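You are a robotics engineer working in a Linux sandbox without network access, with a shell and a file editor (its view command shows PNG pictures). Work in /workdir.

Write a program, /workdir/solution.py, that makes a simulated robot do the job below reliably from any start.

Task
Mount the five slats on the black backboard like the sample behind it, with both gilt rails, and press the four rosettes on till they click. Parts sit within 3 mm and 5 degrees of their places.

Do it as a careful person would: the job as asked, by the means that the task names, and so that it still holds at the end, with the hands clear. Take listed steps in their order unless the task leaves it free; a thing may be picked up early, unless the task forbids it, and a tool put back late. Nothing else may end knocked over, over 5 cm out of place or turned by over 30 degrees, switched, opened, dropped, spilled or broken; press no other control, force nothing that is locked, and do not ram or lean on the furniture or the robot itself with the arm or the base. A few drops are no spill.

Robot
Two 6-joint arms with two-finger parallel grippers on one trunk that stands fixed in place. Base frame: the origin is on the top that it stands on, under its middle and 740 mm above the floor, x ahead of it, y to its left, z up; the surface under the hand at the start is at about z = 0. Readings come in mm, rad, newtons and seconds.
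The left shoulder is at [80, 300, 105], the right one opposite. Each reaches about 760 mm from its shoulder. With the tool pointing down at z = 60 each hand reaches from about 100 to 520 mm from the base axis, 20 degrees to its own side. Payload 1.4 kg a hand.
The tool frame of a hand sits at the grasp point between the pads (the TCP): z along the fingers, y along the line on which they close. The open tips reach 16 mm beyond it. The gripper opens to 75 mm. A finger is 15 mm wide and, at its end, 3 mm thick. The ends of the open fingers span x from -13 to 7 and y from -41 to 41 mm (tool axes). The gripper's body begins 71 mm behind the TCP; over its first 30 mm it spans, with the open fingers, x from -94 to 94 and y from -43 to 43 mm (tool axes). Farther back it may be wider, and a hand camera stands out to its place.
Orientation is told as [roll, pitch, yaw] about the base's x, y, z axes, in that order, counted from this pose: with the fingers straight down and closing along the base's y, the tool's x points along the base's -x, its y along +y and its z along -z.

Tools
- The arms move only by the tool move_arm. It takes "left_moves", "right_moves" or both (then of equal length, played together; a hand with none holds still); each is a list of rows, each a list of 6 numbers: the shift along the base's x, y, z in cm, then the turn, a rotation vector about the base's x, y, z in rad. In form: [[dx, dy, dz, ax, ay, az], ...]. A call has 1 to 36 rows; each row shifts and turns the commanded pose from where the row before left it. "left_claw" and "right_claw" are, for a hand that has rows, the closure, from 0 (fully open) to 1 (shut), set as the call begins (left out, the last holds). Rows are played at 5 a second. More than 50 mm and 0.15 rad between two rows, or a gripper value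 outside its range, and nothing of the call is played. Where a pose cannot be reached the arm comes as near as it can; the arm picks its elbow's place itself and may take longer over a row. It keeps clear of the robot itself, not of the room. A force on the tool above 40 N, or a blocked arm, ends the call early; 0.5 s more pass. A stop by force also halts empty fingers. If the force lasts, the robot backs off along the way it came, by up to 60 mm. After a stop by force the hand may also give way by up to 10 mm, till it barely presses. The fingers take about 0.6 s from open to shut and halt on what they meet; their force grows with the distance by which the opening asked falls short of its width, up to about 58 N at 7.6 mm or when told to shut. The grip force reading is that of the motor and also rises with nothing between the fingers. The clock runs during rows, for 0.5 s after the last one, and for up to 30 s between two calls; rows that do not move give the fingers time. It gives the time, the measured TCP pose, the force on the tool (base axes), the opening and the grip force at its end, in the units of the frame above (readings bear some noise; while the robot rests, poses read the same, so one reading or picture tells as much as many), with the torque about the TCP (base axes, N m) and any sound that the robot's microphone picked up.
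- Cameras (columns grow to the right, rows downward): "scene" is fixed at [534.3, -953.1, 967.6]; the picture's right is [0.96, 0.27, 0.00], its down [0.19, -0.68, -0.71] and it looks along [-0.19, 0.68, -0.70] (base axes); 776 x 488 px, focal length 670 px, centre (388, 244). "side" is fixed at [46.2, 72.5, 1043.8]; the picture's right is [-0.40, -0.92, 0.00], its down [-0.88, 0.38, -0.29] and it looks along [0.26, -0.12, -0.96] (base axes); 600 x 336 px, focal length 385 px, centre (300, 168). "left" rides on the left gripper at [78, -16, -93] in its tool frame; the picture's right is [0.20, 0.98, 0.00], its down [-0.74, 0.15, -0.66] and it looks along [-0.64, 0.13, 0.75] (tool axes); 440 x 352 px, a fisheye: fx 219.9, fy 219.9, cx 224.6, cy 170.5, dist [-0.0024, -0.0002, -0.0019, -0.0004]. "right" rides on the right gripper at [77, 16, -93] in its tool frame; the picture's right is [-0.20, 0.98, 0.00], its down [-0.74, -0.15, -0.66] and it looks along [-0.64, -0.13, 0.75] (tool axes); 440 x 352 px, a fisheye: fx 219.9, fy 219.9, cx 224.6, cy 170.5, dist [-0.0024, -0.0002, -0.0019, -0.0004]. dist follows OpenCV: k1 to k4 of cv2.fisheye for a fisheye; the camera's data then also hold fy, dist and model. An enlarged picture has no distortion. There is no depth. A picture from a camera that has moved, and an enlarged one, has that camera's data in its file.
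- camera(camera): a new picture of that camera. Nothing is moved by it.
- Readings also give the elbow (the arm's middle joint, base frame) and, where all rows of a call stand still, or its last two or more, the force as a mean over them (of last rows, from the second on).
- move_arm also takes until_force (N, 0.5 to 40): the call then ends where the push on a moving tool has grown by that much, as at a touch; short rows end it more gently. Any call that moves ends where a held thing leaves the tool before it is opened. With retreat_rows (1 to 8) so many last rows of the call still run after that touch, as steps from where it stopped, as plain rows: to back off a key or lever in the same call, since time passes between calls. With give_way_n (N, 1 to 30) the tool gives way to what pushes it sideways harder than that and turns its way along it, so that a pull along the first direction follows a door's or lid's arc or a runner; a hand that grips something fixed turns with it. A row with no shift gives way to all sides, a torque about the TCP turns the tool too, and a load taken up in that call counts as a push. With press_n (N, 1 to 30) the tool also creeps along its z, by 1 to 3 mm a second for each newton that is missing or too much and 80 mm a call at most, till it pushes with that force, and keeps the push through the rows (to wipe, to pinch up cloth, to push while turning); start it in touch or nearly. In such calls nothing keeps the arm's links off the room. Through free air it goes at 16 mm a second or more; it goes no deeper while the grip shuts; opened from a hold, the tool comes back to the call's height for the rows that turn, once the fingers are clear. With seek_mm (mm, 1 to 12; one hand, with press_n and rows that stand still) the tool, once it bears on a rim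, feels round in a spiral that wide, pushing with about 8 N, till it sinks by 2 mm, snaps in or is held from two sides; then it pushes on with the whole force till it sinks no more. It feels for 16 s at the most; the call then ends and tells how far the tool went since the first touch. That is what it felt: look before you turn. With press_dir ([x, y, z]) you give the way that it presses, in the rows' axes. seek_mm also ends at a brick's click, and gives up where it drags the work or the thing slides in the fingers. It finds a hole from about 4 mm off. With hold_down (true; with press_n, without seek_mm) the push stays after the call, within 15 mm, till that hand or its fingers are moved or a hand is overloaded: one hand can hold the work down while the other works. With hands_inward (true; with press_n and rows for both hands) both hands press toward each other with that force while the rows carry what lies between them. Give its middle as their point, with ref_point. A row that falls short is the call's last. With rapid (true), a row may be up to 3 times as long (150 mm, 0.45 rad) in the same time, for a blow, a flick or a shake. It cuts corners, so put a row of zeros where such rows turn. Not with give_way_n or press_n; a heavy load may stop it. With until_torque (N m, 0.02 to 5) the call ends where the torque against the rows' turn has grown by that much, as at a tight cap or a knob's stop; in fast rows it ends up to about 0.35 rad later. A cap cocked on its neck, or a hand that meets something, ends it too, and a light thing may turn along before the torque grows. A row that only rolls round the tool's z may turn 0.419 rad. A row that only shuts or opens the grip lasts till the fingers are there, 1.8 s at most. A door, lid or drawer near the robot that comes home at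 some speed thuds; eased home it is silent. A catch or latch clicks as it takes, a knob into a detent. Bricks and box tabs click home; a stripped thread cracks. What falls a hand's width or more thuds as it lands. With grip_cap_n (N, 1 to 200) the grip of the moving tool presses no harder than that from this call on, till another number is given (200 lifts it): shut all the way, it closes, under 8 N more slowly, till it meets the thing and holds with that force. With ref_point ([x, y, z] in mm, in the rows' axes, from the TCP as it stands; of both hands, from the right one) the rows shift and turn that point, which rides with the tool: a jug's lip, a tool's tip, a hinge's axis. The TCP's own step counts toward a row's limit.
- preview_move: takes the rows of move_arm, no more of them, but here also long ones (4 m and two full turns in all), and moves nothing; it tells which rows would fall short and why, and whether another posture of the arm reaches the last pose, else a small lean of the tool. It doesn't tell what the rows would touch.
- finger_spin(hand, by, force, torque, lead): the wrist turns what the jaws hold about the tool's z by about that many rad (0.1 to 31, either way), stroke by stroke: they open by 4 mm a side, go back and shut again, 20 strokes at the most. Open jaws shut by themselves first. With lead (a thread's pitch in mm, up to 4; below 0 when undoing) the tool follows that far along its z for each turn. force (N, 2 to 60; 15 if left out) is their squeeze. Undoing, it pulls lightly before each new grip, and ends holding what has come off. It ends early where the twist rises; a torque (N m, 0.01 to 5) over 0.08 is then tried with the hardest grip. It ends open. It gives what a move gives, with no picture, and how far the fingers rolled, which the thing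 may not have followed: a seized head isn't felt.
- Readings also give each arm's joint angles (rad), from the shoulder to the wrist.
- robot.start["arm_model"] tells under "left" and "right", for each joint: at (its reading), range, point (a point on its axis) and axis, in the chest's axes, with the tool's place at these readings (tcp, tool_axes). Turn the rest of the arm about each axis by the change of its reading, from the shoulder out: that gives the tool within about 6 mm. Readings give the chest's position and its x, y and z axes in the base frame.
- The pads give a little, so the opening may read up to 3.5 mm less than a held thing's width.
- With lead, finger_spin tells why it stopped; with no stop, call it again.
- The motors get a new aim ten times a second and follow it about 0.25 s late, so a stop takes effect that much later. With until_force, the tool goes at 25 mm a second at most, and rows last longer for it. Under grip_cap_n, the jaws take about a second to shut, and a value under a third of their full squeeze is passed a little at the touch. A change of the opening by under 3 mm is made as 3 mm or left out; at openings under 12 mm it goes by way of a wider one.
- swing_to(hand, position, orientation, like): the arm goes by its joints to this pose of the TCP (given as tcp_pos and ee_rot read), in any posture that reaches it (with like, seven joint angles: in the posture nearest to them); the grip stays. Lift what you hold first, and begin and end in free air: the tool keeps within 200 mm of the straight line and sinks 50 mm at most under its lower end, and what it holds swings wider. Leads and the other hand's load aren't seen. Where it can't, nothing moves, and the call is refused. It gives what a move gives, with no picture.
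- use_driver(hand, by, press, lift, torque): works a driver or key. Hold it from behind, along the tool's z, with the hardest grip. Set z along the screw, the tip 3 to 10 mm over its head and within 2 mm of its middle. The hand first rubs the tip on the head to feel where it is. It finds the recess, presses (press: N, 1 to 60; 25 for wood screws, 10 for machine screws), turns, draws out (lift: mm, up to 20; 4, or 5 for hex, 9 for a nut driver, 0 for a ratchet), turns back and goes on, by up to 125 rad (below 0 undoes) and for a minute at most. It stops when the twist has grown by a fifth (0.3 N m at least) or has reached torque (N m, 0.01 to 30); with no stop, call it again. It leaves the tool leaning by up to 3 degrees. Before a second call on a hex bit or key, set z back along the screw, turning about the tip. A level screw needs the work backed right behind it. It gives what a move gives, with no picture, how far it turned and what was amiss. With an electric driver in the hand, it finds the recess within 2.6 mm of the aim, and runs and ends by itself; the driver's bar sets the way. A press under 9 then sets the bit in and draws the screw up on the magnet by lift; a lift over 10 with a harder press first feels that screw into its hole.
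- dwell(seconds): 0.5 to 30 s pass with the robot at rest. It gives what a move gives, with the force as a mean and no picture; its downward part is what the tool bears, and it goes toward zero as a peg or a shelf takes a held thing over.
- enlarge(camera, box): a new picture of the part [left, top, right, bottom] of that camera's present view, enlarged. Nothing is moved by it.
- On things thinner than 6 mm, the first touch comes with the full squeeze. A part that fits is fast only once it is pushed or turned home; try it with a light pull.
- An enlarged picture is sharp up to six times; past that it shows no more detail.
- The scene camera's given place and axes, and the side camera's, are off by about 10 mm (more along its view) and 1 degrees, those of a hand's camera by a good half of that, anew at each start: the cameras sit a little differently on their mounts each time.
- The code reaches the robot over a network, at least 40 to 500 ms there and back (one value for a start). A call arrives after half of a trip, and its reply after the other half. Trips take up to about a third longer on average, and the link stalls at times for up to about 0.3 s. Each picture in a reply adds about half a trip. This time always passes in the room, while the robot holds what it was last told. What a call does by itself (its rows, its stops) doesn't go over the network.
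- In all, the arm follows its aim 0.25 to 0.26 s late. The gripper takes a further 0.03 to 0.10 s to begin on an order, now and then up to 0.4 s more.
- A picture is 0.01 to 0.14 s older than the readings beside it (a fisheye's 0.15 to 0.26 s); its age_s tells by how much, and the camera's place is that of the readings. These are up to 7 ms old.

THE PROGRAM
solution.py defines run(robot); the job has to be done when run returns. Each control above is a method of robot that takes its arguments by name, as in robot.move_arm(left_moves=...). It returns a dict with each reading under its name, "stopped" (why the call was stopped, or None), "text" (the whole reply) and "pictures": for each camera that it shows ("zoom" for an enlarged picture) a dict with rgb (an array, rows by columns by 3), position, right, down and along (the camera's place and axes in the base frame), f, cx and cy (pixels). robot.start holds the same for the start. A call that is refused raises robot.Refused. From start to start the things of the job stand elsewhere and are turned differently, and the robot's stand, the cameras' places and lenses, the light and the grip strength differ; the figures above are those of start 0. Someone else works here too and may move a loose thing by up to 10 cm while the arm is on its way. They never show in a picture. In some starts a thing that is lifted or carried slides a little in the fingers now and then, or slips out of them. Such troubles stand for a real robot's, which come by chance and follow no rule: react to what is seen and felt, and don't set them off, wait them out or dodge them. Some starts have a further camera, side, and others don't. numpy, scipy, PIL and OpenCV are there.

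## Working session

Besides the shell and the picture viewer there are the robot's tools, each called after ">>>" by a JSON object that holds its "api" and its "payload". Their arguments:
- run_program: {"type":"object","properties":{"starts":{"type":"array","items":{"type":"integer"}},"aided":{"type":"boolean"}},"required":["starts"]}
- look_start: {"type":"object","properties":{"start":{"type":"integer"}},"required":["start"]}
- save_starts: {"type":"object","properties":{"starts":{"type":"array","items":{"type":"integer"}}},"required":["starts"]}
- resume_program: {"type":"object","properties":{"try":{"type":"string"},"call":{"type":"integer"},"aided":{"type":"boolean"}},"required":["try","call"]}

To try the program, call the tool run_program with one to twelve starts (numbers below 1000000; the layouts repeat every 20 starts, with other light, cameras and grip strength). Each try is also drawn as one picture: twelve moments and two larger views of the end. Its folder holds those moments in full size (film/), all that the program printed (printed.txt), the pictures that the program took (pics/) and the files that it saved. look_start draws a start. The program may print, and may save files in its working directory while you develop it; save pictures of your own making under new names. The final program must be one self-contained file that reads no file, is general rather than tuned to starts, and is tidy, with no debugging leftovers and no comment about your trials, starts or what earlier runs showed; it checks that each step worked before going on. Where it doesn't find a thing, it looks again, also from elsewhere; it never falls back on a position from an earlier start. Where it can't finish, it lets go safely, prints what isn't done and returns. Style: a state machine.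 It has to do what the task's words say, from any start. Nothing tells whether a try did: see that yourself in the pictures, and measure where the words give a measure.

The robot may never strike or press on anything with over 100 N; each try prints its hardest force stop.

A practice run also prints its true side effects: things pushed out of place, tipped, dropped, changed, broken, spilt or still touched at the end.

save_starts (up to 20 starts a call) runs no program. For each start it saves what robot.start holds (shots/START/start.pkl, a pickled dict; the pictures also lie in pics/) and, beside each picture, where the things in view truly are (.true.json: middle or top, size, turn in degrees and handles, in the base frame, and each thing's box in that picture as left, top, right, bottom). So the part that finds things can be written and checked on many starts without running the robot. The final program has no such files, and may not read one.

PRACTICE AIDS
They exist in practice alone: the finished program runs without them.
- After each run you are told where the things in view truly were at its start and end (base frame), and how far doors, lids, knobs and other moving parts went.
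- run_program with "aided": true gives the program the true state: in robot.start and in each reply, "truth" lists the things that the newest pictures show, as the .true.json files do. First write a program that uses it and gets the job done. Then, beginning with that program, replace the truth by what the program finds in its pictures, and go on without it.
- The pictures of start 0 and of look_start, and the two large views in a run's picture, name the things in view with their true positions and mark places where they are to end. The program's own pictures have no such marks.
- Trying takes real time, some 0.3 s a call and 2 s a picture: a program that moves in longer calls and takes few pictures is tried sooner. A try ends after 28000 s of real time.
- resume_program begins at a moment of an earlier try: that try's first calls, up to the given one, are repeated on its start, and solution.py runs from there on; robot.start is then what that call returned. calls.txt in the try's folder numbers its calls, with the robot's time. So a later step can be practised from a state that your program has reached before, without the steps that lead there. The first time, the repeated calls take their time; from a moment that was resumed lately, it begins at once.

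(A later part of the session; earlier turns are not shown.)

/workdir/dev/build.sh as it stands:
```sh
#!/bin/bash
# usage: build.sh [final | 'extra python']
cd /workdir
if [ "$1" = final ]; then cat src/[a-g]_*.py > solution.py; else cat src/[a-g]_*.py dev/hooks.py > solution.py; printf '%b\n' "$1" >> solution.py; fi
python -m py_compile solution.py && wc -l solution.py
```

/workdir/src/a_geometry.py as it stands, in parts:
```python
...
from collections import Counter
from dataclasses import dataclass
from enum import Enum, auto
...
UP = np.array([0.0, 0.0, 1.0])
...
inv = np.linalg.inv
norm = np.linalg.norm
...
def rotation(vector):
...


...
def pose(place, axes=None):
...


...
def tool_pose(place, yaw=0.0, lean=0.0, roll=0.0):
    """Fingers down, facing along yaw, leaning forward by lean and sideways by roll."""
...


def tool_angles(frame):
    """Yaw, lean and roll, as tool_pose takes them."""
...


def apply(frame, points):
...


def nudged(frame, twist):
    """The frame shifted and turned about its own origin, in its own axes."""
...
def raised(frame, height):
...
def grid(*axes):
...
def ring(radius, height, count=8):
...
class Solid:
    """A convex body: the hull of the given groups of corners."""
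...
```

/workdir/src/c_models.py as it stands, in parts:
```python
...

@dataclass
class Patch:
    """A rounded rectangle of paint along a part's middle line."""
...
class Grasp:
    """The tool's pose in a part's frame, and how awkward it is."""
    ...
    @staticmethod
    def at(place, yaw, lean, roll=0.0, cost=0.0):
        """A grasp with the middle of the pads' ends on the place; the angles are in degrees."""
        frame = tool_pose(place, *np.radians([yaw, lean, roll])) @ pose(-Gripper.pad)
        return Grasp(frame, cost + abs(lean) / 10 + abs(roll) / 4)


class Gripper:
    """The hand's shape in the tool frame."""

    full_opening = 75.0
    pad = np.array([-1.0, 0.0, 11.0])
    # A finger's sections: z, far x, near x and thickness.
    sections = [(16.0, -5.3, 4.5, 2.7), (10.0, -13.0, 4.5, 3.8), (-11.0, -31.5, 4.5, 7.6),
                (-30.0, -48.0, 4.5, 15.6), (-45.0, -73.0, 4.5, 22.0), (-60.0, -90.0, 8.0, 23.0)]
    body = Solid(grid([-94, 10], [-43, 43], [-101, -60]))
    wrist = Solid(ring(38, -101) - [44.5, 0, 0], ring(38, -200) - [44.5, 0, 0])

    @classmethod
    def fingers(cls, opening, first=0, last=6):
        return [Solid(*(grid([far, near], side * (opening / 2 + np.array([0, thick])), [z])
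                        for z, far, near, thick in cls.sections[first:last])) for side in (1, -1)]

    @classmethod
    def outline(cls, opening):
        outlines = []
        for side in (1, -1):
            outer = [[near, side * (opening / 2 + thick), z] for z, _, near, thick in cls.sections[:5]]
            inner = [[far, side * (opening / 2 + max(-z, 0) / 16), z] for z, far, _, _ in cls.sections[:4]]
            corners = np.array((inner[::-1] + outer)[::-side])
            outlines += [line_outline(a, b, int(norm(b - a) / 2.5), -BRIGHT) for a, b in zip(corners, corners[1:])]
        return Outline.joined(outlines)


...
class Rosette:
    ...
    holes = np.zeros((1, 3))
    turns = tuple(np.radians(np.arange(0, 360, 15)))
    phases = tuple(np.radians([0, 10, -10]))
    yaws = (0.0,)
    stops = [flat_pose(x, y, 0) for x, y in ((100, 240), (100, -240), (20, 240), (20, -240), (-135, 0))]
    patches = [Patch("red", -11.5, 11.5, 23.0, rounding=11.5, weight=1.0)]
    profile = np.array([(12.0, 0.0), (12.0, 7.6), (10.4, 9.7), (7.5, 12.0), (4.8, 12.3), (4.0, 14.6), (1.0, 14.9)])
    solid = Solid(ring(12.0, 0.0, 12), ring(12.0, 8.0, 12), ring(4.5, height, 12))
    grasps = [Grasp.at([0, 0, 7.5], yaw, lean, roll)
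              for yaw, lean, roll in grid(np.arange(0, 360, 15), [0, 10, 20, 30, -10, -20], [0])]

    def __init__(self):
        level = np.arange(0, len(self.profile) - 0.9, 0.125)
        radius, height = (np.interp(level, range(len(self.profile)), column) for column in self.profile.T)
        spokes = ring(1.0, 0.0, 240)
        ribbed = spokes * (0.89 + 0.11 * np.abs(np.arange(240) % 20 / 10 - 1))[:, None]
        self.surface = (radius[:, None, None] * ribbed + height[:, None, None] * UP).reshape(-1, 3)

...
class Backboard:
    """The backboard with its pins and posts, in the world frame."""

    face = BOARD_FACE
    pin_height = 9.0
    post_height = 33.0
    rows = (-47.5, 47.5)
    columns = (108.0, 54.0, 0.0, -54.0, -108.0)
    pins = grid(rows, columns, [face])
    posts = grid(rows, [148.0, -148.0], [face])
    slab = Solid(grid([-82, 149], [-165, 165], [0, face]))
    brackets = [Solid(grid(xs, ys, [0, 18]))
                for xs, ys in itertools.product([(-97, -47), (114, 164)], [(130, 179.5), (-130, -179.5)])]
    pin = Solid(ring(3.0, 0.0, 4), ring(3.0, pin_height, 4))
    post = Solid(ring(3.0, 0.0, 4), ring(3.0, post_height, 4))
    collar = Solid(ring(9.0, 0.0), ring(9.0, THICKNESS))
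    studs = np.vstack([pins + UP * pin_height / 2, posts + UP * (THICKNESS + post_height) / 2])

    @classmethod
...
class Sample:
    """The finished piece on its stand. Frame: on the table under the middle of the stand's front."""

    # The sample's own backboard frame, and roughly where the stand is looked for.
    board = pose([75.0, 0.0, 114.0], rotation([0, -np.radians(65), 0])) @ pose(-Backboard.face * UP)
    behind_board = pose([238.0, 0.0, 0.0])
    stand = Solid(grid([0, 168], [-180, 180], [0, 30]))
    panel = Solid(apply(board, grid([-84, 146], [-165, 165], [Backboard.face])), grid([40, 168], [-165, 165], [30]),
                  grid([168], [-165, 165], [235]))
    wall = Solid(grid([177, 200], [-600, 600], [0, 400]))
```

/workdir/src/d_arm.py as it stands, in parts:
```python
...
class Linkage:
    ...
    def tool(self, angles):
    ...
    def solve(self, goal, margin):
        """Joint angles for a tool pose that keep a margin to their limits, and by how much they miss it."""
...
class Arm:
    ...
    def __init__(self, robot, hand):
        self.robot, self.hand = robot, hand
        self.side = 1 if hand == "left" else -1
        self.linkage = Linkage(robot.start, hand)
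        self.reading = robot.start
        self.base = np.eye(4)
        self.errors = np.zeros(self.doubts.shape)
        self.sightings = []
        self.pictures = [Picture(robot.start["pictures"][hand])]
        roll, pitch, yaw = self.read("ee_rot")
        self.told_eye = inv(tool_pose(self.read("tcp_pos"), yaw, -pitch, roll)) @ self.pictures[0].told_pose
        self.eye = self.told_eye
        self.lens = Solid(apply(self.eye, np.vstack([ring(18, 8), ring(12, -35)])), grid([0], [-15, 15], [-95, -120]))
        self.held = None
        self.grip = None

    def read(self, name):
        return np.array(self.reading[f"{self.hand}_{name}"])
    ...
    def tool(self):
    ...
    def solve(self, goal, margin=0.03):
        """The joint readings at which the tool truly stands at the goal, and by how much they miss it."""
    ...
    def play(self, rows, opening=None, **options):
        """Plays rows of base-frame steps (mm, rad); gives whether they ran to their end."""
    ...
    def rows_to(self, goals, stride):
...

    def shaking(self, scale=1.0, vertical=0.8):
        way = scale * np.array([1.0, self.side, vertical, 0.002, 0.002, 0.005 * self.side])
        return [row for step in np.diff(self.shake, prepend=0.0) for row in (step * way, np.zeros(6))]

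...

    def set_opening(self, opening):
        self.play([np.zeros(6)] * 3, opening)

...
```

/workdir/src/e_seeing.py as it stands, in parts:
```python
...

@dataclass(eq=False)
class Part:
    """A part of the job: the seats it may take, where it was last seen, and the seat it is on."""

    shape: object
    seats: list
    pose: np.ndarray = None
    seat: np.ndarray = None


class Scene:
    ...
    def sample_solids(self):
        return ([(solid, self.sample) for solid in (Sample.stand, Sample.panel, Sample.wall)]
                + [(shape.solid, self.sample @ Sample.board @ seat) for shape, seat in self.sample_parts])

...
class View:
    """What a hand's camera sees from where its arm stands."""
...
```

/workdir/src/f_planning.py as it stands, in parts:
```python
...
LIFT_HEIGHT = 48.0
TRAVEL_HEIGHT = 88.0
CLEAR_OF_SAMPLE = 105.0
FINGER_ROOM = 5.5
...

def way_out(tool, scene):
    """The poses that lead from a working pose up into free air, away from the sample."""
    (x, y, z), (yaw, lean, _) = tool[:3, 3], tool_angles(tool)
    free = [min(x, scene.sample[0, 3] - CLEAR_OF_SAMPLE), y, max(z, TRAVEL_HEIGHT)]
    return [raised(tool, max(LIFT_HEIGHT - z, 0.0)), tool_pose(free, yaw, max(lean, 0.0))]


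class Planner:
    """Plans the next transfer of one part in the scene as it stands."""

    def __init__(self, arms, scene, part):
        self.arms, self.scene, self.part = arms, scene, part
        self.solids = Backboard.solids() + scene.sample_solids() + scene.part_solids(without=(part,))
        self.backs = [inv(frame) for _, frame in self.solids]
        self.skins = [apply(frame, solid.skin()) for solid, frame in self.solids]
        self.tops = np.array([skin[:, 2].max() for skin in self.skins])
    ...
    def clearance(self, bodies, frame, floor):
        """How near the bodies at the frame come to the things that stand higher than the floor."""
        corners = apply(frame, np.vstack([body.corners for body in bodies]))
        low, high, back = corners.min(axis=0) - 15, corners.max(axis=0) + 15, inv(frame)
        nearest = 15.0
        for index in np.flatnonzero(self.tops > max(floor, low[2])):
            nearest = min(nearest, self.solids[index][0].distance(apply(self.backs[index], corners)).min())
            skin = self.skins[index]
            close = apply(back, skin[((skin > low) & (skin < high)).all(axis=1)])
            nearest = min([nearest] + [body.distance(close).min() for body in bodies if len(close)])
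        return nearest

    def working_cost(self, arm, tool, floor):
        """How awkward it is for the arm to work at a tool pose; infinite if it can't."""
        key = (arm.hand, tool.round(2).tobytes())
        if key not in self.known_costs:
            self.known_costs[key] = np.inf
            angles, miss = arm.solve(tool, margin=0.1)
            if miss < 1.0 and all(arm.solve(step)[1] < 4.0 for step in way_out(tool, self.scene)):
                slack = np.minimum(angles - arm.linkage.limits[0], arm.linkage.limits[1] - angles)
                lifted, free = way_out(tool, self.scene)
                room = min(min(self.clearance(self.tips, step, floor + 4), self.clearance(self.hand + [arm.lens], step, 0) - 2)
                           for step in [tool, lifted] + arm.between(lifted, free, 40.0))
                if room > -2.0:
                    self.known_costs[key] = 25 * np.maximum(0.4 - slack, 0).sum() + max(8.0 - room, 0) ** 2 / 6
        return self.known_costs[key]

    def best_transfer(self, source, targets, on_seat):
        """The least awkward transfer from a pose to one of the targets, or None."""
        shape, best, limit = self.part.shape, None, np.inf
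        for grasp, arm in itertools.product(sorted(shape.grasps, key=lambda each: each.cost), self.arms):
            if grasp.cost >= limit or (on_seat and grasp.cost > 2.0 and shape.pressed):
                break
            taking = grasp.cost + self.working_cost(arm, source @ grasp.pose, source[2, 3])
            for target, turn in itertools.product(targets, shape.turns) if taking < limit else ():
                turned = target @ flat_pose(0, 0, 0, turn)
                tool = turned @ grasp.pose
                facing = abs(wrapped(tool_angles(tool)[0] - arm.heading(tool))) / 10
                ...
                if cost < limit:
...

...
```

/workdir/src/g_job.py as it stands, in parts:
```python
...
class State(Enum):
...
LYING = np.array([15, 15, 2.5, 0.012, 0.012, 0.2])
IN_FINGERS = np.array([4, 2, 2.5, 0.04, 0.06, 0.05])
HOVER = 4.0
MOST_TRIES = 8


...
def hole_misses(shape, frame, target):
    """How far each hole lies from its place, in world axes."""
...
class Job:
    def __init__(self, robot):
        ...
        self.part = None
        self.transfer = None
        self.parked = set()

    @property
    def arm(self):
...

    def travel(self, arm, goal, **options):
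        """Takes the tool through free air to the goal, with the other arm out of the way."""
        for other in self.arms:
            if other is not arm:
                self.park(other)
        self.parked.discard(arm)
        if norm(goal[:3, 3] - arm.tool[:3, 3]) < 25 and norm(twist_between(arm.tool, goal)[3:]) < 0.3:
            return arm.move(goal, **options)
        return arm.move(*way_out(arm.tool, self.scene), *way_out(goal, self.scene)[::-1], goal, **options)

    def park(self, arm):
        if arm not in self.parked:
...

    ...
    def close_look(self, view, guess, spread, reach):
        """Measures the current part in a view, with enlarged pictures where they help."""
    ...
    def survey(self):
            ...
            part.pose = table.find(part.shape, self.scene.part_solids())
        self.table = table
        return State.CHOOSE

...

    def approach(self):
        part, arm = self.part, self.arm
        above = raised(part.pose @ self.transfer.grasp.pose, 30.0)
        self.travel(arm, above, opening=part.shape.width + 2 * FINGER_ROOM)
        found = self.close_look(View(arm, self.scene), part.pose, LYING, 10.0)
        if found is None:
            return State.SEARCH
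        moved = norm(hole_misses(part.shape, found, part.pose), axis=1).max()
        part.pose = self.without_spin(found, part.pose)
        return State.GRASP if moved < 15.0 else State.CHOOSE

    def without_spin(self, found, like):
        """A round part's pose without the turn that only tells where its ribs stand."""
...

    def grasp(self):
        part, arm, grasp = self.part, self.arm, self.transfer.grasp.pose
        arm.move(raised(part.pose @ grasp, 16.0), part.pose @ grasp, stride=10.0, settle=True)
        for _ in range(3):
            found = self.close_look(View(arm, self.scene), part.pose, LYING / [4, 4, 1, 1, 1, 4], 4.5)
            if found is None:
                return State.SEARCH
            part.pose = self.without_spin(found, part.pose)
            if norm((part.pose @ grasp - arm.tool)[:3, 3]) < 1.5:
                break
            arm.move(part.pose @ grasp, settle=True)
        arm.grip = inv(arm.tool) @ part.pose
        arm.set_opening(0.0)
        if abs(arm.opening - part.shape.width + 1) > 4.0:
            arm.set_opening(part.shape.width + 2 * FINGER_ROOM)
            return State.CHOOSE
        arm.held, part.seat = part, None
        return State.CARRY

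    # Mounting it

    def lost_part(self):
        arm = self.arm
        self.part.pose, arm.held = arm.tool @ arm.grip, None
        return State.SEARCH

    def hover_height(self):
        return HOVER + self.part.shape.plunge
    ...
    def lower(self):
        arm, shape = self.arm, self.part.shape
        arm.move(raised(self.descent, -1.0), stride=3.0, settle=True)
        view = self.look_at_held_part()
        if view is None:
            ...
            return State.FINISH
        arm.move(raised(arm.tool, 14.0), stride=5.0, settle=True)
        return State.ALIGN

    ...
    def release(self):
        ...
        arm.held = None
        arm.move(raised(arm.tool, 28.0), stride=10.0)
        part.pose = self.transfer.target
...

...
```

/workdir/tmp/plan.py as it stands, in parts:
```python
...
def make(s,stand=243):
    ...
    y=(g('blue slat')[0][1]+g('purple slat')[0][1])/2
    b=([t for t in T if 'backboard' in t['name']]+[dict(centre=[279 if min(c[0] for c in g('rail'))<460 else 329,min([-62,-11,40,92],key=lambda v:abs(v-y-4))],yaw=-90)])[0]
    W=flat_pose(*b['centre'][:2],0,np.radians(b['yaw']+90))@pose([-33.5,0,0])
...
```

View /workdir/tmp/a.png

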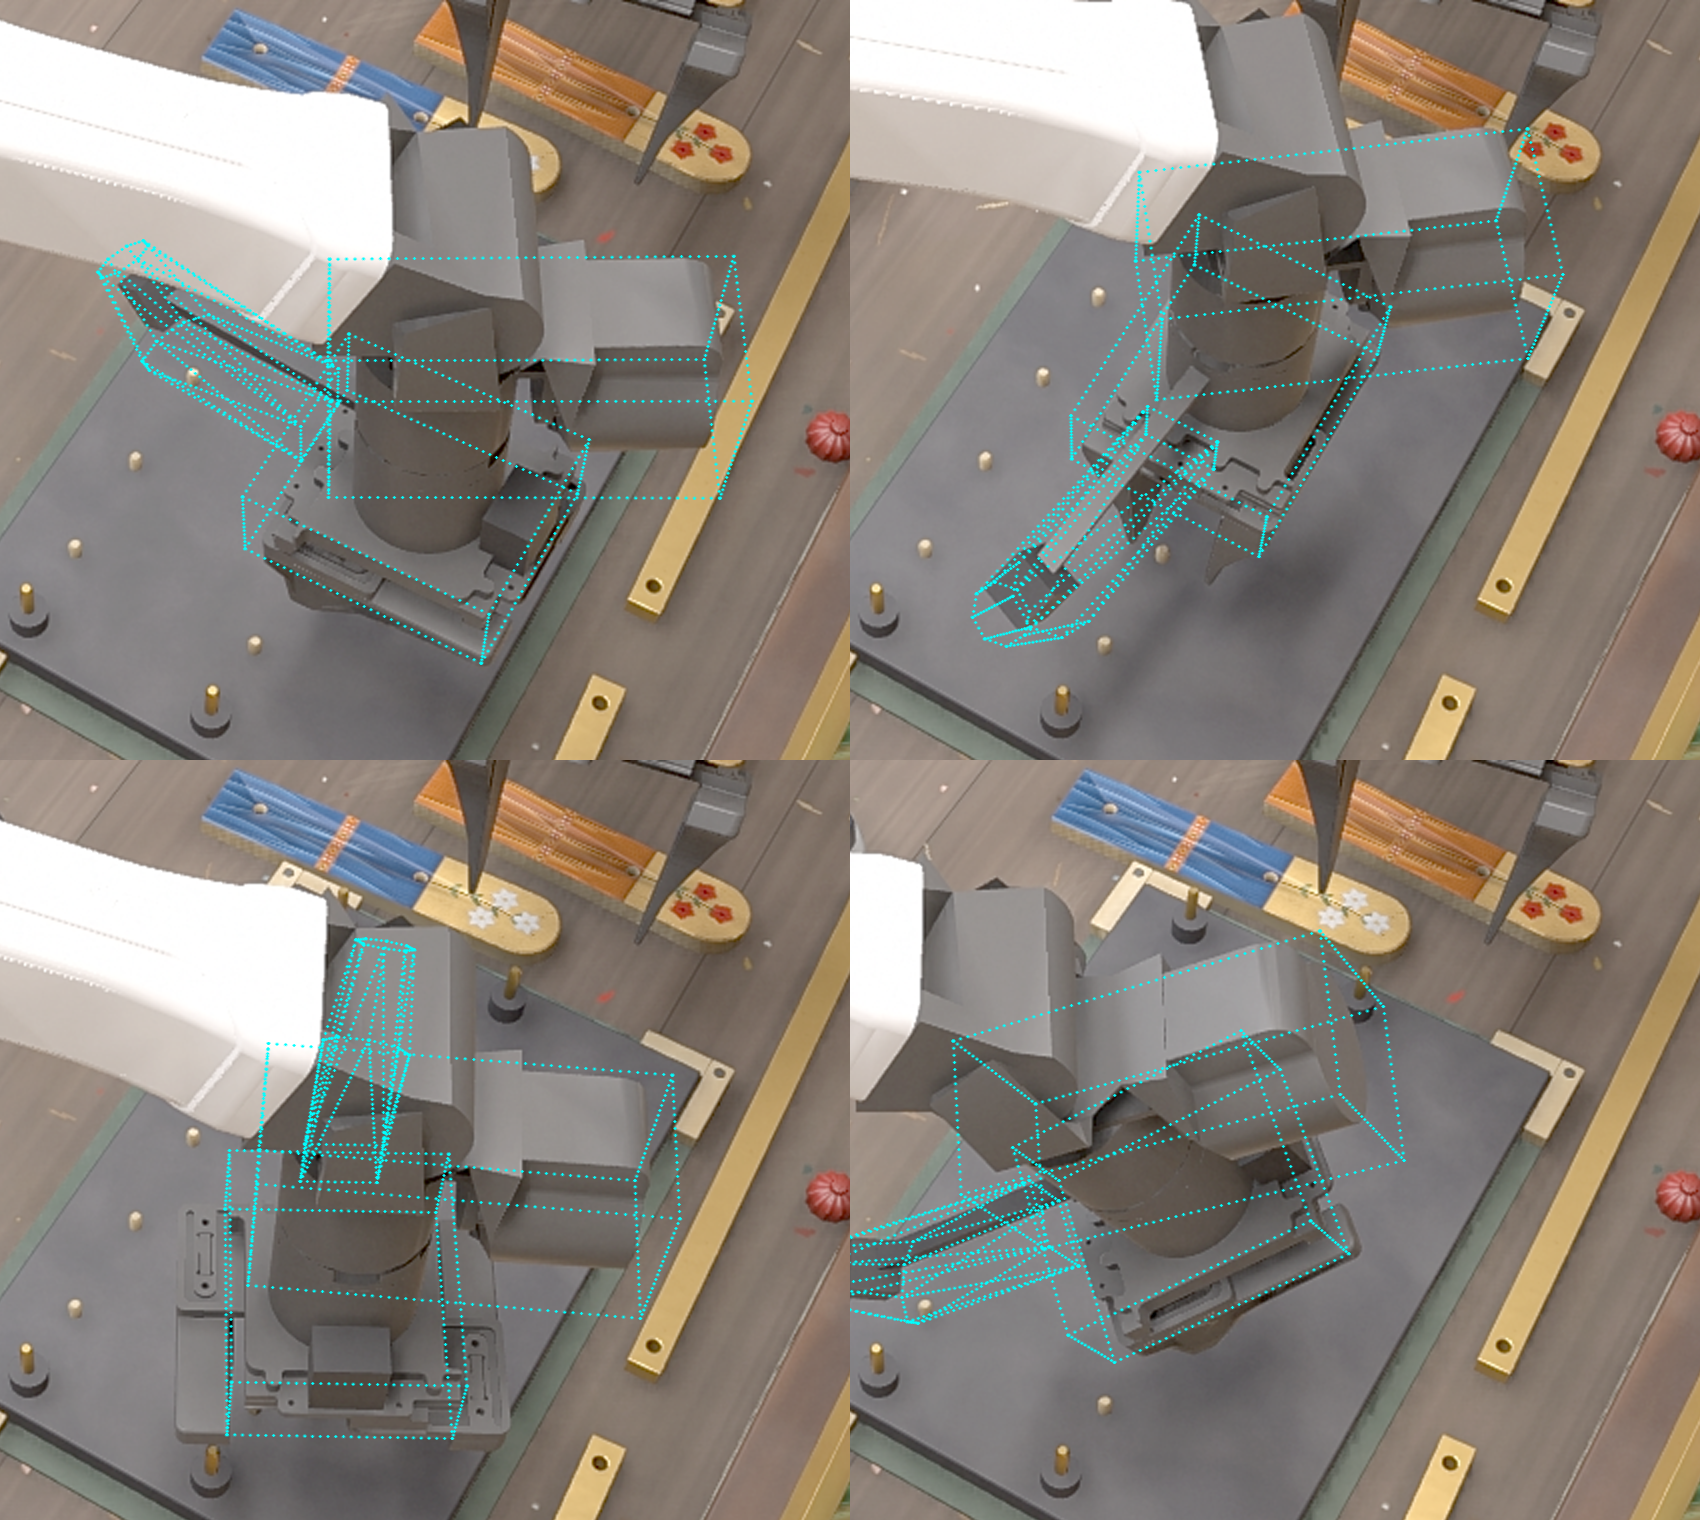

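```bash
cd /workdir; cat > dev/ed.py <<'E'
def sub(f,a,b):
    f='/workdir/src/'+[n for n in __import__('os').listdir('/workdir/src') if n.startswith(f+'_')][0]
    s=open(f).read(); assert s.count(a)==1,(f,a[:60],s.count(a)); open(f,'w').write(s.replace(a,b))
def between(f,a,b,new):
    f='/workdir/src/'+[n for n in __import__('os').listdir('/workdir/src') if n.startswith(f+'_')][0]
    s=open(f).read(); assert s.count(a)==1,(f,a[:60],s.count(a)); i=s.index(a); j=s.index(b,i+1) if b else len(s); open(f,'w').write(s[:i]+new+s[j:])
E
python - <<'E'
exec(open('dev/ed.py').read())
sub('c','''    body = Solid(grid([-94, 10], [-43, 43], [-101, -60]))
    wrist = Solid(ring(38, -101) - [44.5, 0, 0], ring(38, -200) - [44.5, 0, 0])
''','''    body = Solid(grid([-94, 8], [-43, 43], [-90, -60]), grid([-94, -60], [-17, 17], [-110]))
    roll_axis = np.array([-44.5, 0.0, 0.0])
    wrist = Solid(ring(32, -90) + roll_axis, ring(42, -270) + roll_axis)
''')
sub('c','''    @classmethod
    def outline(cls, opening):''','''    @classmethod
    def motor(cls, roll):
        """The wrist's motor, which does not roll with the hand."""
        return Solid(grid([-99, 30], [-30, 30], [-196, -138]) @ rotation(roll * UP) + cls.roll_axis)

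    @classmethod
    def outline(cls, opening):''')
between('c','''    grasps = [Grasp.at([0, 0, 7.5], yaw, lean, roll)''','''
    def __init__(self):''','''    grasps = [Grasp.at([0, 0, 7.5 + abs(lean) / 40], yaw, lean)
              for yaw, lean in grid(np.arange(0, 360, 15), [0, 10, 20, 30, 37, 44, -10, -20])]
''')
between('c','''    def at(place, yaw, lean, roll=0.0, cost=0.0):''','''

class Gripper''','''    def at(place, yaw, lean, cost=0.0):
        """A grasp with the middle of the pads' ends on the place; the angles are in degrees."""
        return Grasp(tool_pose(place, *np.radians([yaw, lean])) @ pose(-Gripper.pad), cost + abs(lean) / 10)
''')
between('c','''    behind_board = pose(''',None,'''    behind_board = pose([243.0, 0.0, 0.0])
    stand = Solid(grid([0, 169], [-180, 180], [0, 30]))
    panel = Solid(apply(board, Backboard.slab.corners))
    prop = Solid(grid([45, 155], [-125, 125], [30]), grid([155], [-125, 125], [240]))
    wall = Solid(grid([202, 230], [-600, 600], [0, 400]))
''')
sub('c','slab = Solid(grid([-82, 149], [-165, 165], [0, face]))','slab = Solid(grid([-82, 149], [-165, 165], [2, face]))')
sub('e','(Sample.stand, Sample.panel, Sample.wall)','(Sample.stand, Sample.panel, Sample.prop, Sample.wall)')
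sub('d','''Solid(apply(self.eye, np.vstack([ring(18, 8), ring(12, -35)])), grid([0], [-15, 15], [-95, -120]))''',
 '''Solid(apply(self.eye, grid([-12, 12], [-12, 12], [2, -26])), grid([-15], [-8, 8], [-112, -135]))''')
sub('d','''        self.held = None
        self.grip = None
''','''        self.held = None
        self.grip = None
        self.way_down = []
''')
between('d','''    def shaking(self''','''    def set_opening''','''    def shaking(self):
        way, rest = np.array([1.0, self.side, 0.8, 0.002, 0.002, 0.005 * self.side]), np.zeros(6)
        return [rest] + [row for step in np.diff(self.shake, prepend=0.0) for row in (step * way, rest)]

    def move(self, *goals, stride=30.0, settle=False, opening=None):
        """Moves the tool through the goals; gives whether it got there unhindered."""
        return self.play(self.rows_to(goals, stride) + (self.shaking() if settle else []) + [np.zeros(6)] * 2, opening)

    def descend(self, *goals, stride):
        """Moves the tool down through the goals; gives by how much something held it up."""
        rows = self.rows_to(goals, stride)
        self.way_down += rows
        self.play(rows + self.shaking() + [np.zeros(6)] * 2)
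        return self.tool[2, 3] - goals[-1][2, 3]

    def back_up(self):
        """Takes the last descent back, and with it the push on whatever held the tool up."""
        rows, self.way_down = [-row for row in self.way_down[::-1]], []
        self.play(rows + [np.zeros(6)] * 2)

''')
between('f','''def way_out(tool, scene):''','''class Planner''','''def backed_off(tool, height):
    """A pose so much higher: straight up at first, then back along the fingers."""
    return nudged(raised(tool, min(height, 10.0)), [0, 0, max(height - 10.0, 0.0) / tool[2, 2], 0, 0, 0])


def way_out(tool, scene):
    """The poses that lead from a working pose up into free air, away from the sample."""
    rise = max(LIFT_HEIGHT - tool[2, 3], 0.0)
    lifted = backed_off(tool, rise)
    (x, y, z), (yaw, lean, _) = lifted[:3, 3], tool_angles(lifted)
    free = [min(x, scene.sample[0, 3] - CLEAR_OF_SAMPLE), y, max(z, TRAVEL_HEIGHT)]
    return [raised(tool, min(rise, 10.0)), lifted, tool_pose(free, yaw, max(lean, 0.0))]


''')
between('f','''    def working_cost(self''','''    def best_transfer''','''    def working_cost(self, arm, tool, floor):
        """How awkward it is for the arm to work at a tool pose; infinite if it can't."""
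        key = (arm.hand, tool.round(2).tobytes())
        if key not in self.known_costs:
            self.known_costs[key] = np.inf
            angles, miss = arm.solve(tool, margin=0.08)
            above, lifted, free = way_out(tool, self.scene)
            if miss < 1.0 and max(arm.solve(step)[1] for step in (lifted, free)) < 4.0:
                slack = np.minimum(angles - arm.linkage.limits[0], arm.linkage.limits[1] - angles)
                hand = self.hand + [arm.lens, Gripper.motor(angles[5])]
                room = min(min(self.clearance(self.tips, step, floor + 4), self.clearance(hand, step, 0) / 2)
                           for step in [tool, above, lifted] + arm.between(lifted, free, 25.0))
                if room > -3.0:
                    self.known_costs[key] = 25 * np.maximum(0.4 - slack, 0).sum() + max(7.0 - room, 0) ** 2 / 3
        return self.known_costs[key]

''')
sub('f','''        low, high, back = corners.min(axis=0) - 15, corners.max(axis=0) + 15, inv(frame)
        nearest = 15.0
''','''        low, high, back = corners.min(axis=0) - 15, corners.max(axis=0) + 15, inv(frame)
        nearest = 15.0 if floor else min(15.0, corners[:, 2].min())
''')
E
sed -i 's/min(\[-62,-11,40,92\]/min([-62,-12,37,88]/' tmp/plan.py
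(python tmp/plan.py 0 1 2 3 4 5 6 7 8 9 > tmp/p1.txt 2>&1 &  python tmp/plan.py 10 11 12 13 14 15 16 17 18 19 > tmp/p2.txt 2>&1; wait); cat tmp/p1.txt tmp/p2.txt | sed 's/\] .*gilt/] gilt/'
```

```text
0 [329, -12] gilt r0; rose l0; rose l2; rose~ r4; rose r0; rose r1 22s
1 [279, 37] gilt r1; rose~ l11[308,193 y-86 l44]; rose l0; rose l0; rose~ r4; rose r0; rose r2 26s
2 [279, 37] gilt r0; rose~ l34[348,193 y-67 l44]; rose l0; rose l1; rose~ r4; rose r0; rose r2 24s
3 [329, -12] gilt r1; rose l6; rose l2; rose r2; rose r0 18s
4 [329.0, -62.0] gilt r0; rose~ l4; rose r0; rose~ l3; rose l0; rose r5; rose~ r13[318,-199 y61 l44]; rose l0 36s
5 [329, -12] gilt r0; rose~ l4; rose r0; rose l2; rose~ r3; rose l0; rose~ r4; rose r0 35s
6 [329.0, -62.0] gilt r0; rose l2; rose l2; rose~ r4; rose r0; rose r0 29s
7 [329, 88] gilt r1; rose l2; rose~ l32[362,201 y-52 l44]; rose l0; rose~ r3; rose r0; rose r2 22s
8 [329.0, -62.0] gilt r1; rose~ l18[294,194 y-74 l44]; rose r0; rose l2; rose r0; rose r2 16s
9 [329, 88] gilt r2; rose~ l4; rose l0; rose l2; rose~ r4; rose l0; rose r2 30s
10 [329, 88] gilt r1; rose l0; rose l2; rose~ r9[336,-199 y68 l44]; rose l0; rose r2 14s
11 [329, -12] gilt r2; rose l2; rose l2; rose r2; rose~ r3; rose r0 21s
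12 [329, 88] gilt l2; rose~ l5; rose l0; rose l0; rose r2; rose r2 21s
13 [329, 88] gilt r1; rose~ l11[336,206 y-52 l44]; rose l0; rose l0; rose r8; rose r2 23s
14 [329, -12] gilt r0; rose l2; rose~ l15[344,198 y-63 l44]; rose r0; rose r9[290,-216 y-9 l20]; rose r1 21s
15 [329, 88] gilt r2; rose l2; rose l2; rose~ r7; rose l0; rose r2 23s
16 [279, 37] gilt r0; rose l4; rose~ l3; rose l0; rose r1; rose r0 13s
17 [279.0, -62.0] gilt r0; rose~ r18[232,141 y3 l37]; rose r0; rose l0; rose r9[286,-203 y-66 l-0]; rose r3 28s
18 [329, 88] gilt r1; rose~ l4; rose l0; rose l2; rose r0; rose~ r2; rose l0 29s
19 [329, -12] gilt r2; rose~ l4; rose r0; rose l0; rose r0; rose r2 17s
```

```bash
cd /workdir; python - <<'E'
exec(open('dev/ed.py').read())
sub('a','from dataclasses import dataclass','from dataclasses import dataclass, field')
sub('c','''@dataclass
class Grasp:''','''@dataclass(eq=False)
class Grasp:''')
sub('e','''    seat: np.ndarray = None
''','''    seat: np.ndarray = None
    failed_grasps: Counter = field(default_factory=Counter)
''')
sub('d','''        """Moves the tool through the goals; gives whether it got there unhindered."""
''','''        """Moves the tool through the goals; gives whether it got there unhindered."""
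        self.way_down = []
''')
sub('f','''            taking = grasp.cost + self.working_cost(arm, source @ grasp.pose, source[2, 3])
''','''            taking = grasp.cost + self.working_cost(arm, source @ grasp.pose, source[2, 3])
            taking += 5.0 * self.part.failed_grasps[grasp] * (source is self.part.pose)
''')
between('g','''    def travel(self''','''    def park(''','''    def travel(self, arm, goal, **options):
        """Takes the tool through free air to the goal, with the other arm out of the way."""
        for other in self.arms:
            if other is not arm:
                self.park(other)
        self.parked.discard(arm)
        return arm.move(*way_out(arm.tool, self.scene)) and arm.move(*way_out(goal, self.scene)[::-1], goal, **options)

''')
between('g','''    def approach(self''','''    def without_spin''','''    def approach(self):
        part, arm, grasp = self.part, self.arm, self.transfer.grasp.pose
        self.travel(arm, backed_off(part.pose @ grasp, 30.0), opening=part.shape.width + 2 * FINGER_ROOM)
        found = self.close_look(View(arm, self.scene), part.pose, LYING, 10.0)
        if found is None:
            return State.SEARCH
        moved = norm(hole_misses(part.shape, found, part.pose), axis=1).max()
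        part.pose = self.without_spin(found, part.pose)
        cost = Planner(self.arms, self.scene, part).working_cost(arm, part.pose @ grasp, part.pose[2, 3])
        return State.GRASP if moved < 15.0 and cost < self.transfer.cost + 5.0 else State.CHOOSE

''')
between('g','''    def grasp(self''','''    # Mounting it''','''    def grasp(self):
        part, arm, grasp = self.part, self.arm, self.transfer.grasp.pose
        goals = [raised(part.pose @ grasp, 10.0), part.pose @ grasp]
        for _ in range(3):
            if arm.descend(*goals, stride=8.0) > HELD_UP:
                return self.grasp_failed()
            found = self.close_look(View(arm, self.scene), part.pose, LYING / [4, 4, 1, 1, 1, 4], 4.5)
            if found is None:
                return self.grasp_failed()
            part.pose = self.without_spin(found, part.pose)
            goals = [part.pose @ grasp]
            if norm((goals[0] - arm.tool)[:3, 3]) < 1.8:
                break
        arm.grip = inv(arm.tool) @ part.pose
        arm.set_opening(0.0)
        if abs(arm.opening - part.shape.width + 1) > 4.0:
            arm.set_opening(part.shape.width + 2 * FINGER_ROOM)
            return self.grasp_failed()
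        arm.held, part.seat = part, None
        return State.CARRY

    def grasp_failed(self):
        self.arm.back_up()
        self.part.failed_grasps[self.transfer.grasp] += 1
        return State.CHOOSE

''')
sub('g','''        arm.move(raised(self.descent, -1.0), stride=3.0, settle=True)
''','''        arm.descend(raised(self.descent, -1.0), stride=3.0)
''')
sub('g','''        arm.move(raised(arm.tool, 14.0), stride=5.0, settle=True)
''','''        arm.back_up()
''')
sub('g','''HOVER = 4.0
MOST_TRIES = 8''','''HOVER = 4.0
HELD_UP = 4.0
MOST_TRIES = 12''')
sub('g','''        self.table = table
''','')
sub('g','''        self.transfer = None
''','''        self.transfer = None
        self.descent = None
''')
sub('g','''arm.move(raised(arm.tool, 28.0), stride=10.0)''','''arm.move(raised(arm.tool, 10.0), backed_off(arm.tool, 28.0), stride=10.0)''')
E
dev/build.sh "_RESUME='/workdir/runs/008_start17/job_050_choose.pkl'"; grep -n "^10[3-5]" runs/008_start17/calls.txt | cut -c1-200
```

```text
1548 solution.py
103:103 293.3 s move_arm
104:104 293.8 s camera
105:105 298.9 s move_arm
```

>>> {"api": "resume_program", "payload": {"try": "runs/008_start17", "call": 104}}

```text
start 17: the program ran to its end; ended at 1179 s after 317 calls; force stops 0; side effects: none; picture: runs/010_start17/film.png
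truly, at the start (base frame, mm): small red slat middle [231.0, -394.0, 6.0], turned -70.0 degrees; small blue slat middle [196.0, 143.0, 6.0], turned -88.0 degrees; small purple slat middle [308.0, -286.0, 6.0], turned -85.0 degrees; small green slat middle [232.0, 307.0, 6.0], turned -86.0 degrees; small orange slat middle [284.0, 206.0, 6.0], turned -92.0 degrees; gilt rail middle [429.0, 104.0, 6.0], turned -88.0 degrees; gilt rail middle [449.0, -257.0, 6.0], turned -86.0 degrees; red rosette middle [477.0, 79.0, 9.0], turned -27.0 degrees; red rosette middle [484.0, 199.0, 9.0], turned 80.0 degrees; red rosette middle [532.0, -265.0, 9.0], turned -66.0 degrees; red rosette middle [588.0, -286.0, 9.0], turned 97.0 degrees; brass thumb nut middle [414.0, -478.0, 8.0], turned 90.0 degrees; medium butterfly key middle [319.0, -477.0, 11.0], turned -86.0 degrees; brass thumb nut middle [414.0, -541.0, 8.0], turned 90.0 degrees; large butterfly key middle [214.0, -477.0, 11.0], turned -95.0 degrees; black backboard middle [279.0, -62.0, 29.0], turned -90.0 degrees
truly, at the end (base frame, mm): small red slat middle [266.0, 47.0, 26.0], turned -90.0 degrees; small blue slat middle [273.0, -8.0, 26.0], turned -90.0 degrees; small purple slat middle [277.0, -63.0, 26.0], turned -90.0 degrees; small green slat middle [272.0, -115.0, 26.0], turned -90.0 degrees; small orange slat middle [267.0, -170.0, 26.0], turned -90.0 degrees; gilt rail middle [199.0, -62.0, 38.0], turned -90.0 degrees; gilt rail middle [294.0, -63.0, 38.0], turned -90.0 degrees; red rosette middle [477.0, 79.0, 9.0], turned -27.0 degrees; red rosette middle [269.0, 102.0, 29.0], turned -56.0 degrees; red rosette middle [532.0, -265.0, 9.0], turned -66.0 degrees; red rosette middle [588.0, -286.0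, 9.0], turned 97.0 degrees; large butterfly key middle [214.0, -477.0, 11.0], turned -95.0 degrees; medium butterfly key middle [319.0, -477.0, 11.0], turned -86.0 degrees; pale batten middle [264.0, -543.0, 9.0], turned -89.0 degrees; brass thumb nut middle [414.0, -478.0, 8.0], turned 90.0 degrees; brass thumb nut middle [414.0, -541.0, 8.0], turned 90.0 degrees
Not done: a rosette is not mounted.
Not done: a rosette is not mounted.
Not done: a rosette is not mounted.
Not done: a rosette is not mounted.
```

```bash
cd /workdir; cat > dev/tr.sh <<'E'
#!/bin/bash
# usage: tr.sh RUN from to [pattern]: compact trace
f=$(ls -d /workdir/runs/$1_*)/trace.txt
grep -v '  fit' $f | awk -v a=$2 -v b=$3 '{i=substr($1,2)+0; if(i>=a&&i<=b)print}' | grep -E "${4:-.}" | sed -E 's/ +/ /g; s/array//g; s/\[ /[/g; s/ \]/]/g; s/^\[([0-9]+) [0-9]+s\]/\1/; s/\{\} //; s/(left|right)_claw/c/; s/([0-9]\.[0-9])[0-9]+/\1/g; s/stops so far.*N//' | cut -c1-${W:-170}
E
chmod +x dev/tr.sh; dev/tr.sh 010 0 400 'plan|[A-Z]{5}|misses' | awk '/ALIGN|LOWER|RELEASE|PRESS/{s=1} /CHOOSE/{s=0} s||/plan|SEARCH|FINISH/' | head -90
```

```text
2 plan blue slat ('left', 'pick', ([-31. , 207. , 18.5]), ([0., -0., 0.]), 'to', ([0., 54., 20., 0., 0., 0.]), ([0., -0., 0.]), True, 7.9)
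11 ALIGN blue slat
12 misses [0.1 1.9 2.1 0.1 1.5 4.9]
14 misses [1.4 -0.9 2.7 1.4 -0.6 -0.0]
16 misses [-1. 1.9 -1.4 -1. 1.9 -2.2]
18 misses [-0.2 -1.4 0.9 -0.2 -1.3 1.2]
20 misses [0.5 0.2 -0.9 0.5 0.0 -0.3]
20 LOWER blue slat
22 misses [1.2 -0.1 0.1 1.2 -0.1 0.6]
22 RELEASE blue slat
25 misses [0.7 -0.0 -1.0 0.7 -0.2 -0.5]
25 plan green slat ('left', 'pick', ([-34.7, 369.7, 17.4]), ([6., 20., 0.]), 'to', ([0., -54., 20., 0., 0., 0.]), ([0., 20., 0.]), True, 7.2)
30 plan green slat ('left', 'pick', ([-15.7 , 372.6, 17.6]), ([4.5, 20.0, -0.0]), 'to', ([0., -54., 20., 0., 0., 0.]), ([0., 20., 0.]), True, 8.5)
35 plan green slat ('left', 'pick', ([-31.6, 371.5 , 18.6]), ([4.4, 10.1, 0.0]), 'to', ([0., -54., 20., 0., 0., 0.]), ([0., 10., 0.]), True, 8.6)
40 plan green slat ('left', 'pick', ([-54.3, 369.8, 18.2]), ([4.4, 10.0, 0.0]), 'to', ([0., -54., 20., 0., 0., 0.]), ([0., 10., 0.]), True, 10.5)
45 plan green slat ('left', 'pick', ([-0.9, 373.2, 18.3]), ([4.2, 20.0, 0.1]), 'to', ([0., -54., 20., 0., 0., 0.]), ([0., 20., 0.]), True, 10.6)
50 plan green slat ('left', 'pick', ([-13.5, 372.4, 18.2]), ([4.2, 10.0, 0.1]), 'to', ([0., -54., 20., 0., 0., 0.]), ([0., 10., 0.]), True, 11.0)
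55 plan green slat ('left', 'pick', ([-54.9, 369.6, 17.9]), ([4.3, 20.1, 0.0]), 'to', ([0., -54., 20., 0., 0., 0.]), ([0., 20., 0.]), True, 11.1)
60 plan green slat ('left', 'pick', ([14.2, 373.9, 17.4]), ([4.1, 20.0, 0.1]), 'to', ([0., -54., 20., 0., 0., 0.]), ([0., 20., 0.]), True, 11.9)
73 ALIGN green slat
74 misses [0.9 -0.1 5.5 0.9 -1.0 4.6]
76 misses [-0.6 0.7 -0.4 -0.6 1.0 -0.4]
78 misses [0.2 -0.9 1.3 0.2 -0.7 1.8]
80 misses [-0.4 -0.0 2.1 -0.4 0.1 2.0]
82 misses [0.1 0.3 -3.8 0.1 0.2 -3.7]
84 misses [-0.0 -1.4 3.3 -0.0 -1.6 3.3]
85 LOWER green slat
87 misses [1.2 -0.2 -0.9 1.2 0.1 -1.1]
87 RELEASE green slat
90 misses [0.9 -0.0 -1.4 0.9 0.1 -1.3]
90 plan purple slat ('right', 'pick', ([40.9, -229.8, 18.5]), ([6., -0., 0.]), 'to', ([0., 0., 20., 0., 0., 0.]), ([0., -0., 0.]), True, 3.2)
94 SEARCH purple slat
97 plan purple slat ('right', 'pick', ([-28.2, -219.7, 18.5]), ([12., -0., 0.]), 'to', ([0., 0., 20., 0., 0., 0.]), ([0., -0., 0.]), True, 3.8)
109 ALIGN purple slat
110 misses [-0.1 -4.4 7.1 -0.1 -3.9 7.2]
112 misses [0.6 -0.2 -1.0 0.6 -0.6 -0.4]
114 misses [0.0 -0.7 0.1 0.0 -0.9 -0.1]
116 misses [0.6 1.0 1.1 0.6 0.9 1.6]
118 misses [-0.4 -0.4 -1.1 -0.4 -0.2 -1.4]
118 LOWER purple slat
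120 misses [0.1 0.0 0.3 0.1 -0.5 0.2]
120 RELEASE purple slat
123 misses [0.2 -0.1 -0.3 0.2 -0.6 -0.5]
123 plan gilt rail ('left', 'pick', ([176.8, 234.9, 19.]), ([-87., -0., 0.]), 'to', ([-47.5, 0. , 32. , 0. , 0. , 90.]), ([-90., -0., 0.]), True, 0.0)
144 ALIGN gilt rail
147 misses [-0.6 1.2 6.4 -1.5 1.2 6.0]
151 misses [-0.6 -0.7 -0.5 -0.0 -0.7 0.4]
155 misses [1.0 -0.5 -0.6 0.6 -0.5 -0.2]
159 misses [-0.2 -0.2 -0.5 -0.0 -0.2 -0.1]
159 LOWER gilt rail
163 misses [0.5 -0.1 -0.1 0.7 -0.1 -1.1]
163 RELEASE gilt rail
168 misses [0.4 -0.2 -0.3 0.4 -0.2 -0.8]
168 plan gilt rail ('right', 'pick', ([201.1, -258.9, 19.]), ([93., -0., 0.]), 'to', ([47.5, 0. , 32. , 0. , 0. , 90.]), ([90., -0., 0.]), True, 0.1)
185 ALIGN gilt rail
188 misses [-3.1 1.8 4.6 0.4 1.8 3.8]
192 misses [-0.6 0.9 0.3 -0.8 0.9 -2.]
196 misses [0.2 0.3 2.4 -0.3 0.3 -0.1]
200 misses [-0.0 -0.1 -2.3 0.1 -0.1 1.0]
204 misses [0.6 0.3 0.8 0.5 0.3 -1.1]
204 LOWER gilt rail
208 misses [0.8 -0.1 5.1 1.6 -0.3 -4.8]
208 RELEASE gilt rail
213 misses [1.1 -0.1 0.4 1.1 -0.1 0.1]
213 plan rosette ('left', 'pick', ([234. , 266. , 18.5]), ([90., -0., 0.]), 'to', ([-47.5, 148. , 44. , 0. , 0. , -150.]), ([-60., -0., 0.]), True, 0.9)
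228 ALIGN rosette
230 misses [-3.7 1.3 11.5]
233 misses [0.1 2.4 9.3]
236 SEARCH rosette
239 plan rosette ('left', 'pick', ([209.3, 134.3, 18.7]), ([-135., -10., 0.]), 'to', ([-47.5, 148. , 44. , 0. , 0. , 0.]), ([-135., -10., 0.]), True, 7.5)
243 SEARCH rosette
246 plan rosette ('left', 'pick', ([218.3, 134.3, 18.7]), ([-135., -10., 0.]), 'to', ([-47.5, 148. , 44. , 0. , 0. , 0.]), ([-135., -10., 0.]), True, 20.7)
250 SEARCH rosette
253 plan rosette ('left', 'pick', ([218.3, 134.3, 18.7]), ([-135., -10., 0.]), 'to', ([-47.5, 148. , 44. , 0. , 0. , 0.]), ([-135., -10., 0.]), True, 20.7)
257 SEARCH rosette
260 plan rosette ('left', 'pick', ([218.3, 134.3, 18.7]), ([-135., -10., 0.]), 'to', ([-47.5, 148. , 44. , 0. , 0. , 0.]), ([-135., -10., 0.]), True, 20.7)
264 SEARCH rosette
267 plan rosette ('left', 'pick', ([218.3, 134.3, 18.7]), ([-135., -10., 0.]), 'to', ([-47.5, 148. , 44. , 0. , 0. , 0.]), ([-135., -10., 0.]), True, 20.7)
271 SEARCH rosette
274 plan rosette ('left', 'pick', ([218.3, 134.3, 18.7]), ([-135., -10., 0.]), 'to', ([-47.5, 148. , 44. , 0. , 0. , 0.]), ([-135., -10., 0.]), True, 20.7)
278 SEARCH rosette
281 plan rosette ('left', 'pick', ([218.3, 137.3, 18.7]), ([-135., -10., 0.]), 'to', ([-47.5, 148. , 44. , 0. , 0. , 0.]), ([-135., -10., 0.]), True, 20.6)
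285 SEARCH rosette
288 plan rosette ('left', 'pick', ([218.3, 134.3, 18.7]), ([-135., -10., 0.]), 'to', ([-47.5, 148. , 44. , 0. , 0. , 0.]), ([-135., -10., 0.]), True, 20.7)
292 SEARCH rosette
295 plan rosette ('left', 'pick', ([218.3, 134.3, 18.7]), ([-135., -10., 0.]), 'to', ([-47.5, 148. , 44. , 0. , 0. , 0.]), ([-135., -10., 0.]), True, 20.7)
299 SEARCH rosette
302 plan rosette ('left', 'pick', ([218.3, 134.3, 18.7]), ([-135., -10., 0.]), 'to', ([-47.5, 148. , 44. , 0. , 0. , 0.]), ([-135., -10., 0.]), True, 20.7)
306 SEARCH rosette
309 plan rosette ('left', 'pick', ([218.3, 134.3, 18.7]), ([-135., -10., 0.]), 'to', ([-47.5, 148. , 44. , 0. , 0. , 0.]), ([-135., -10., 0.]), True, 20.7)
```

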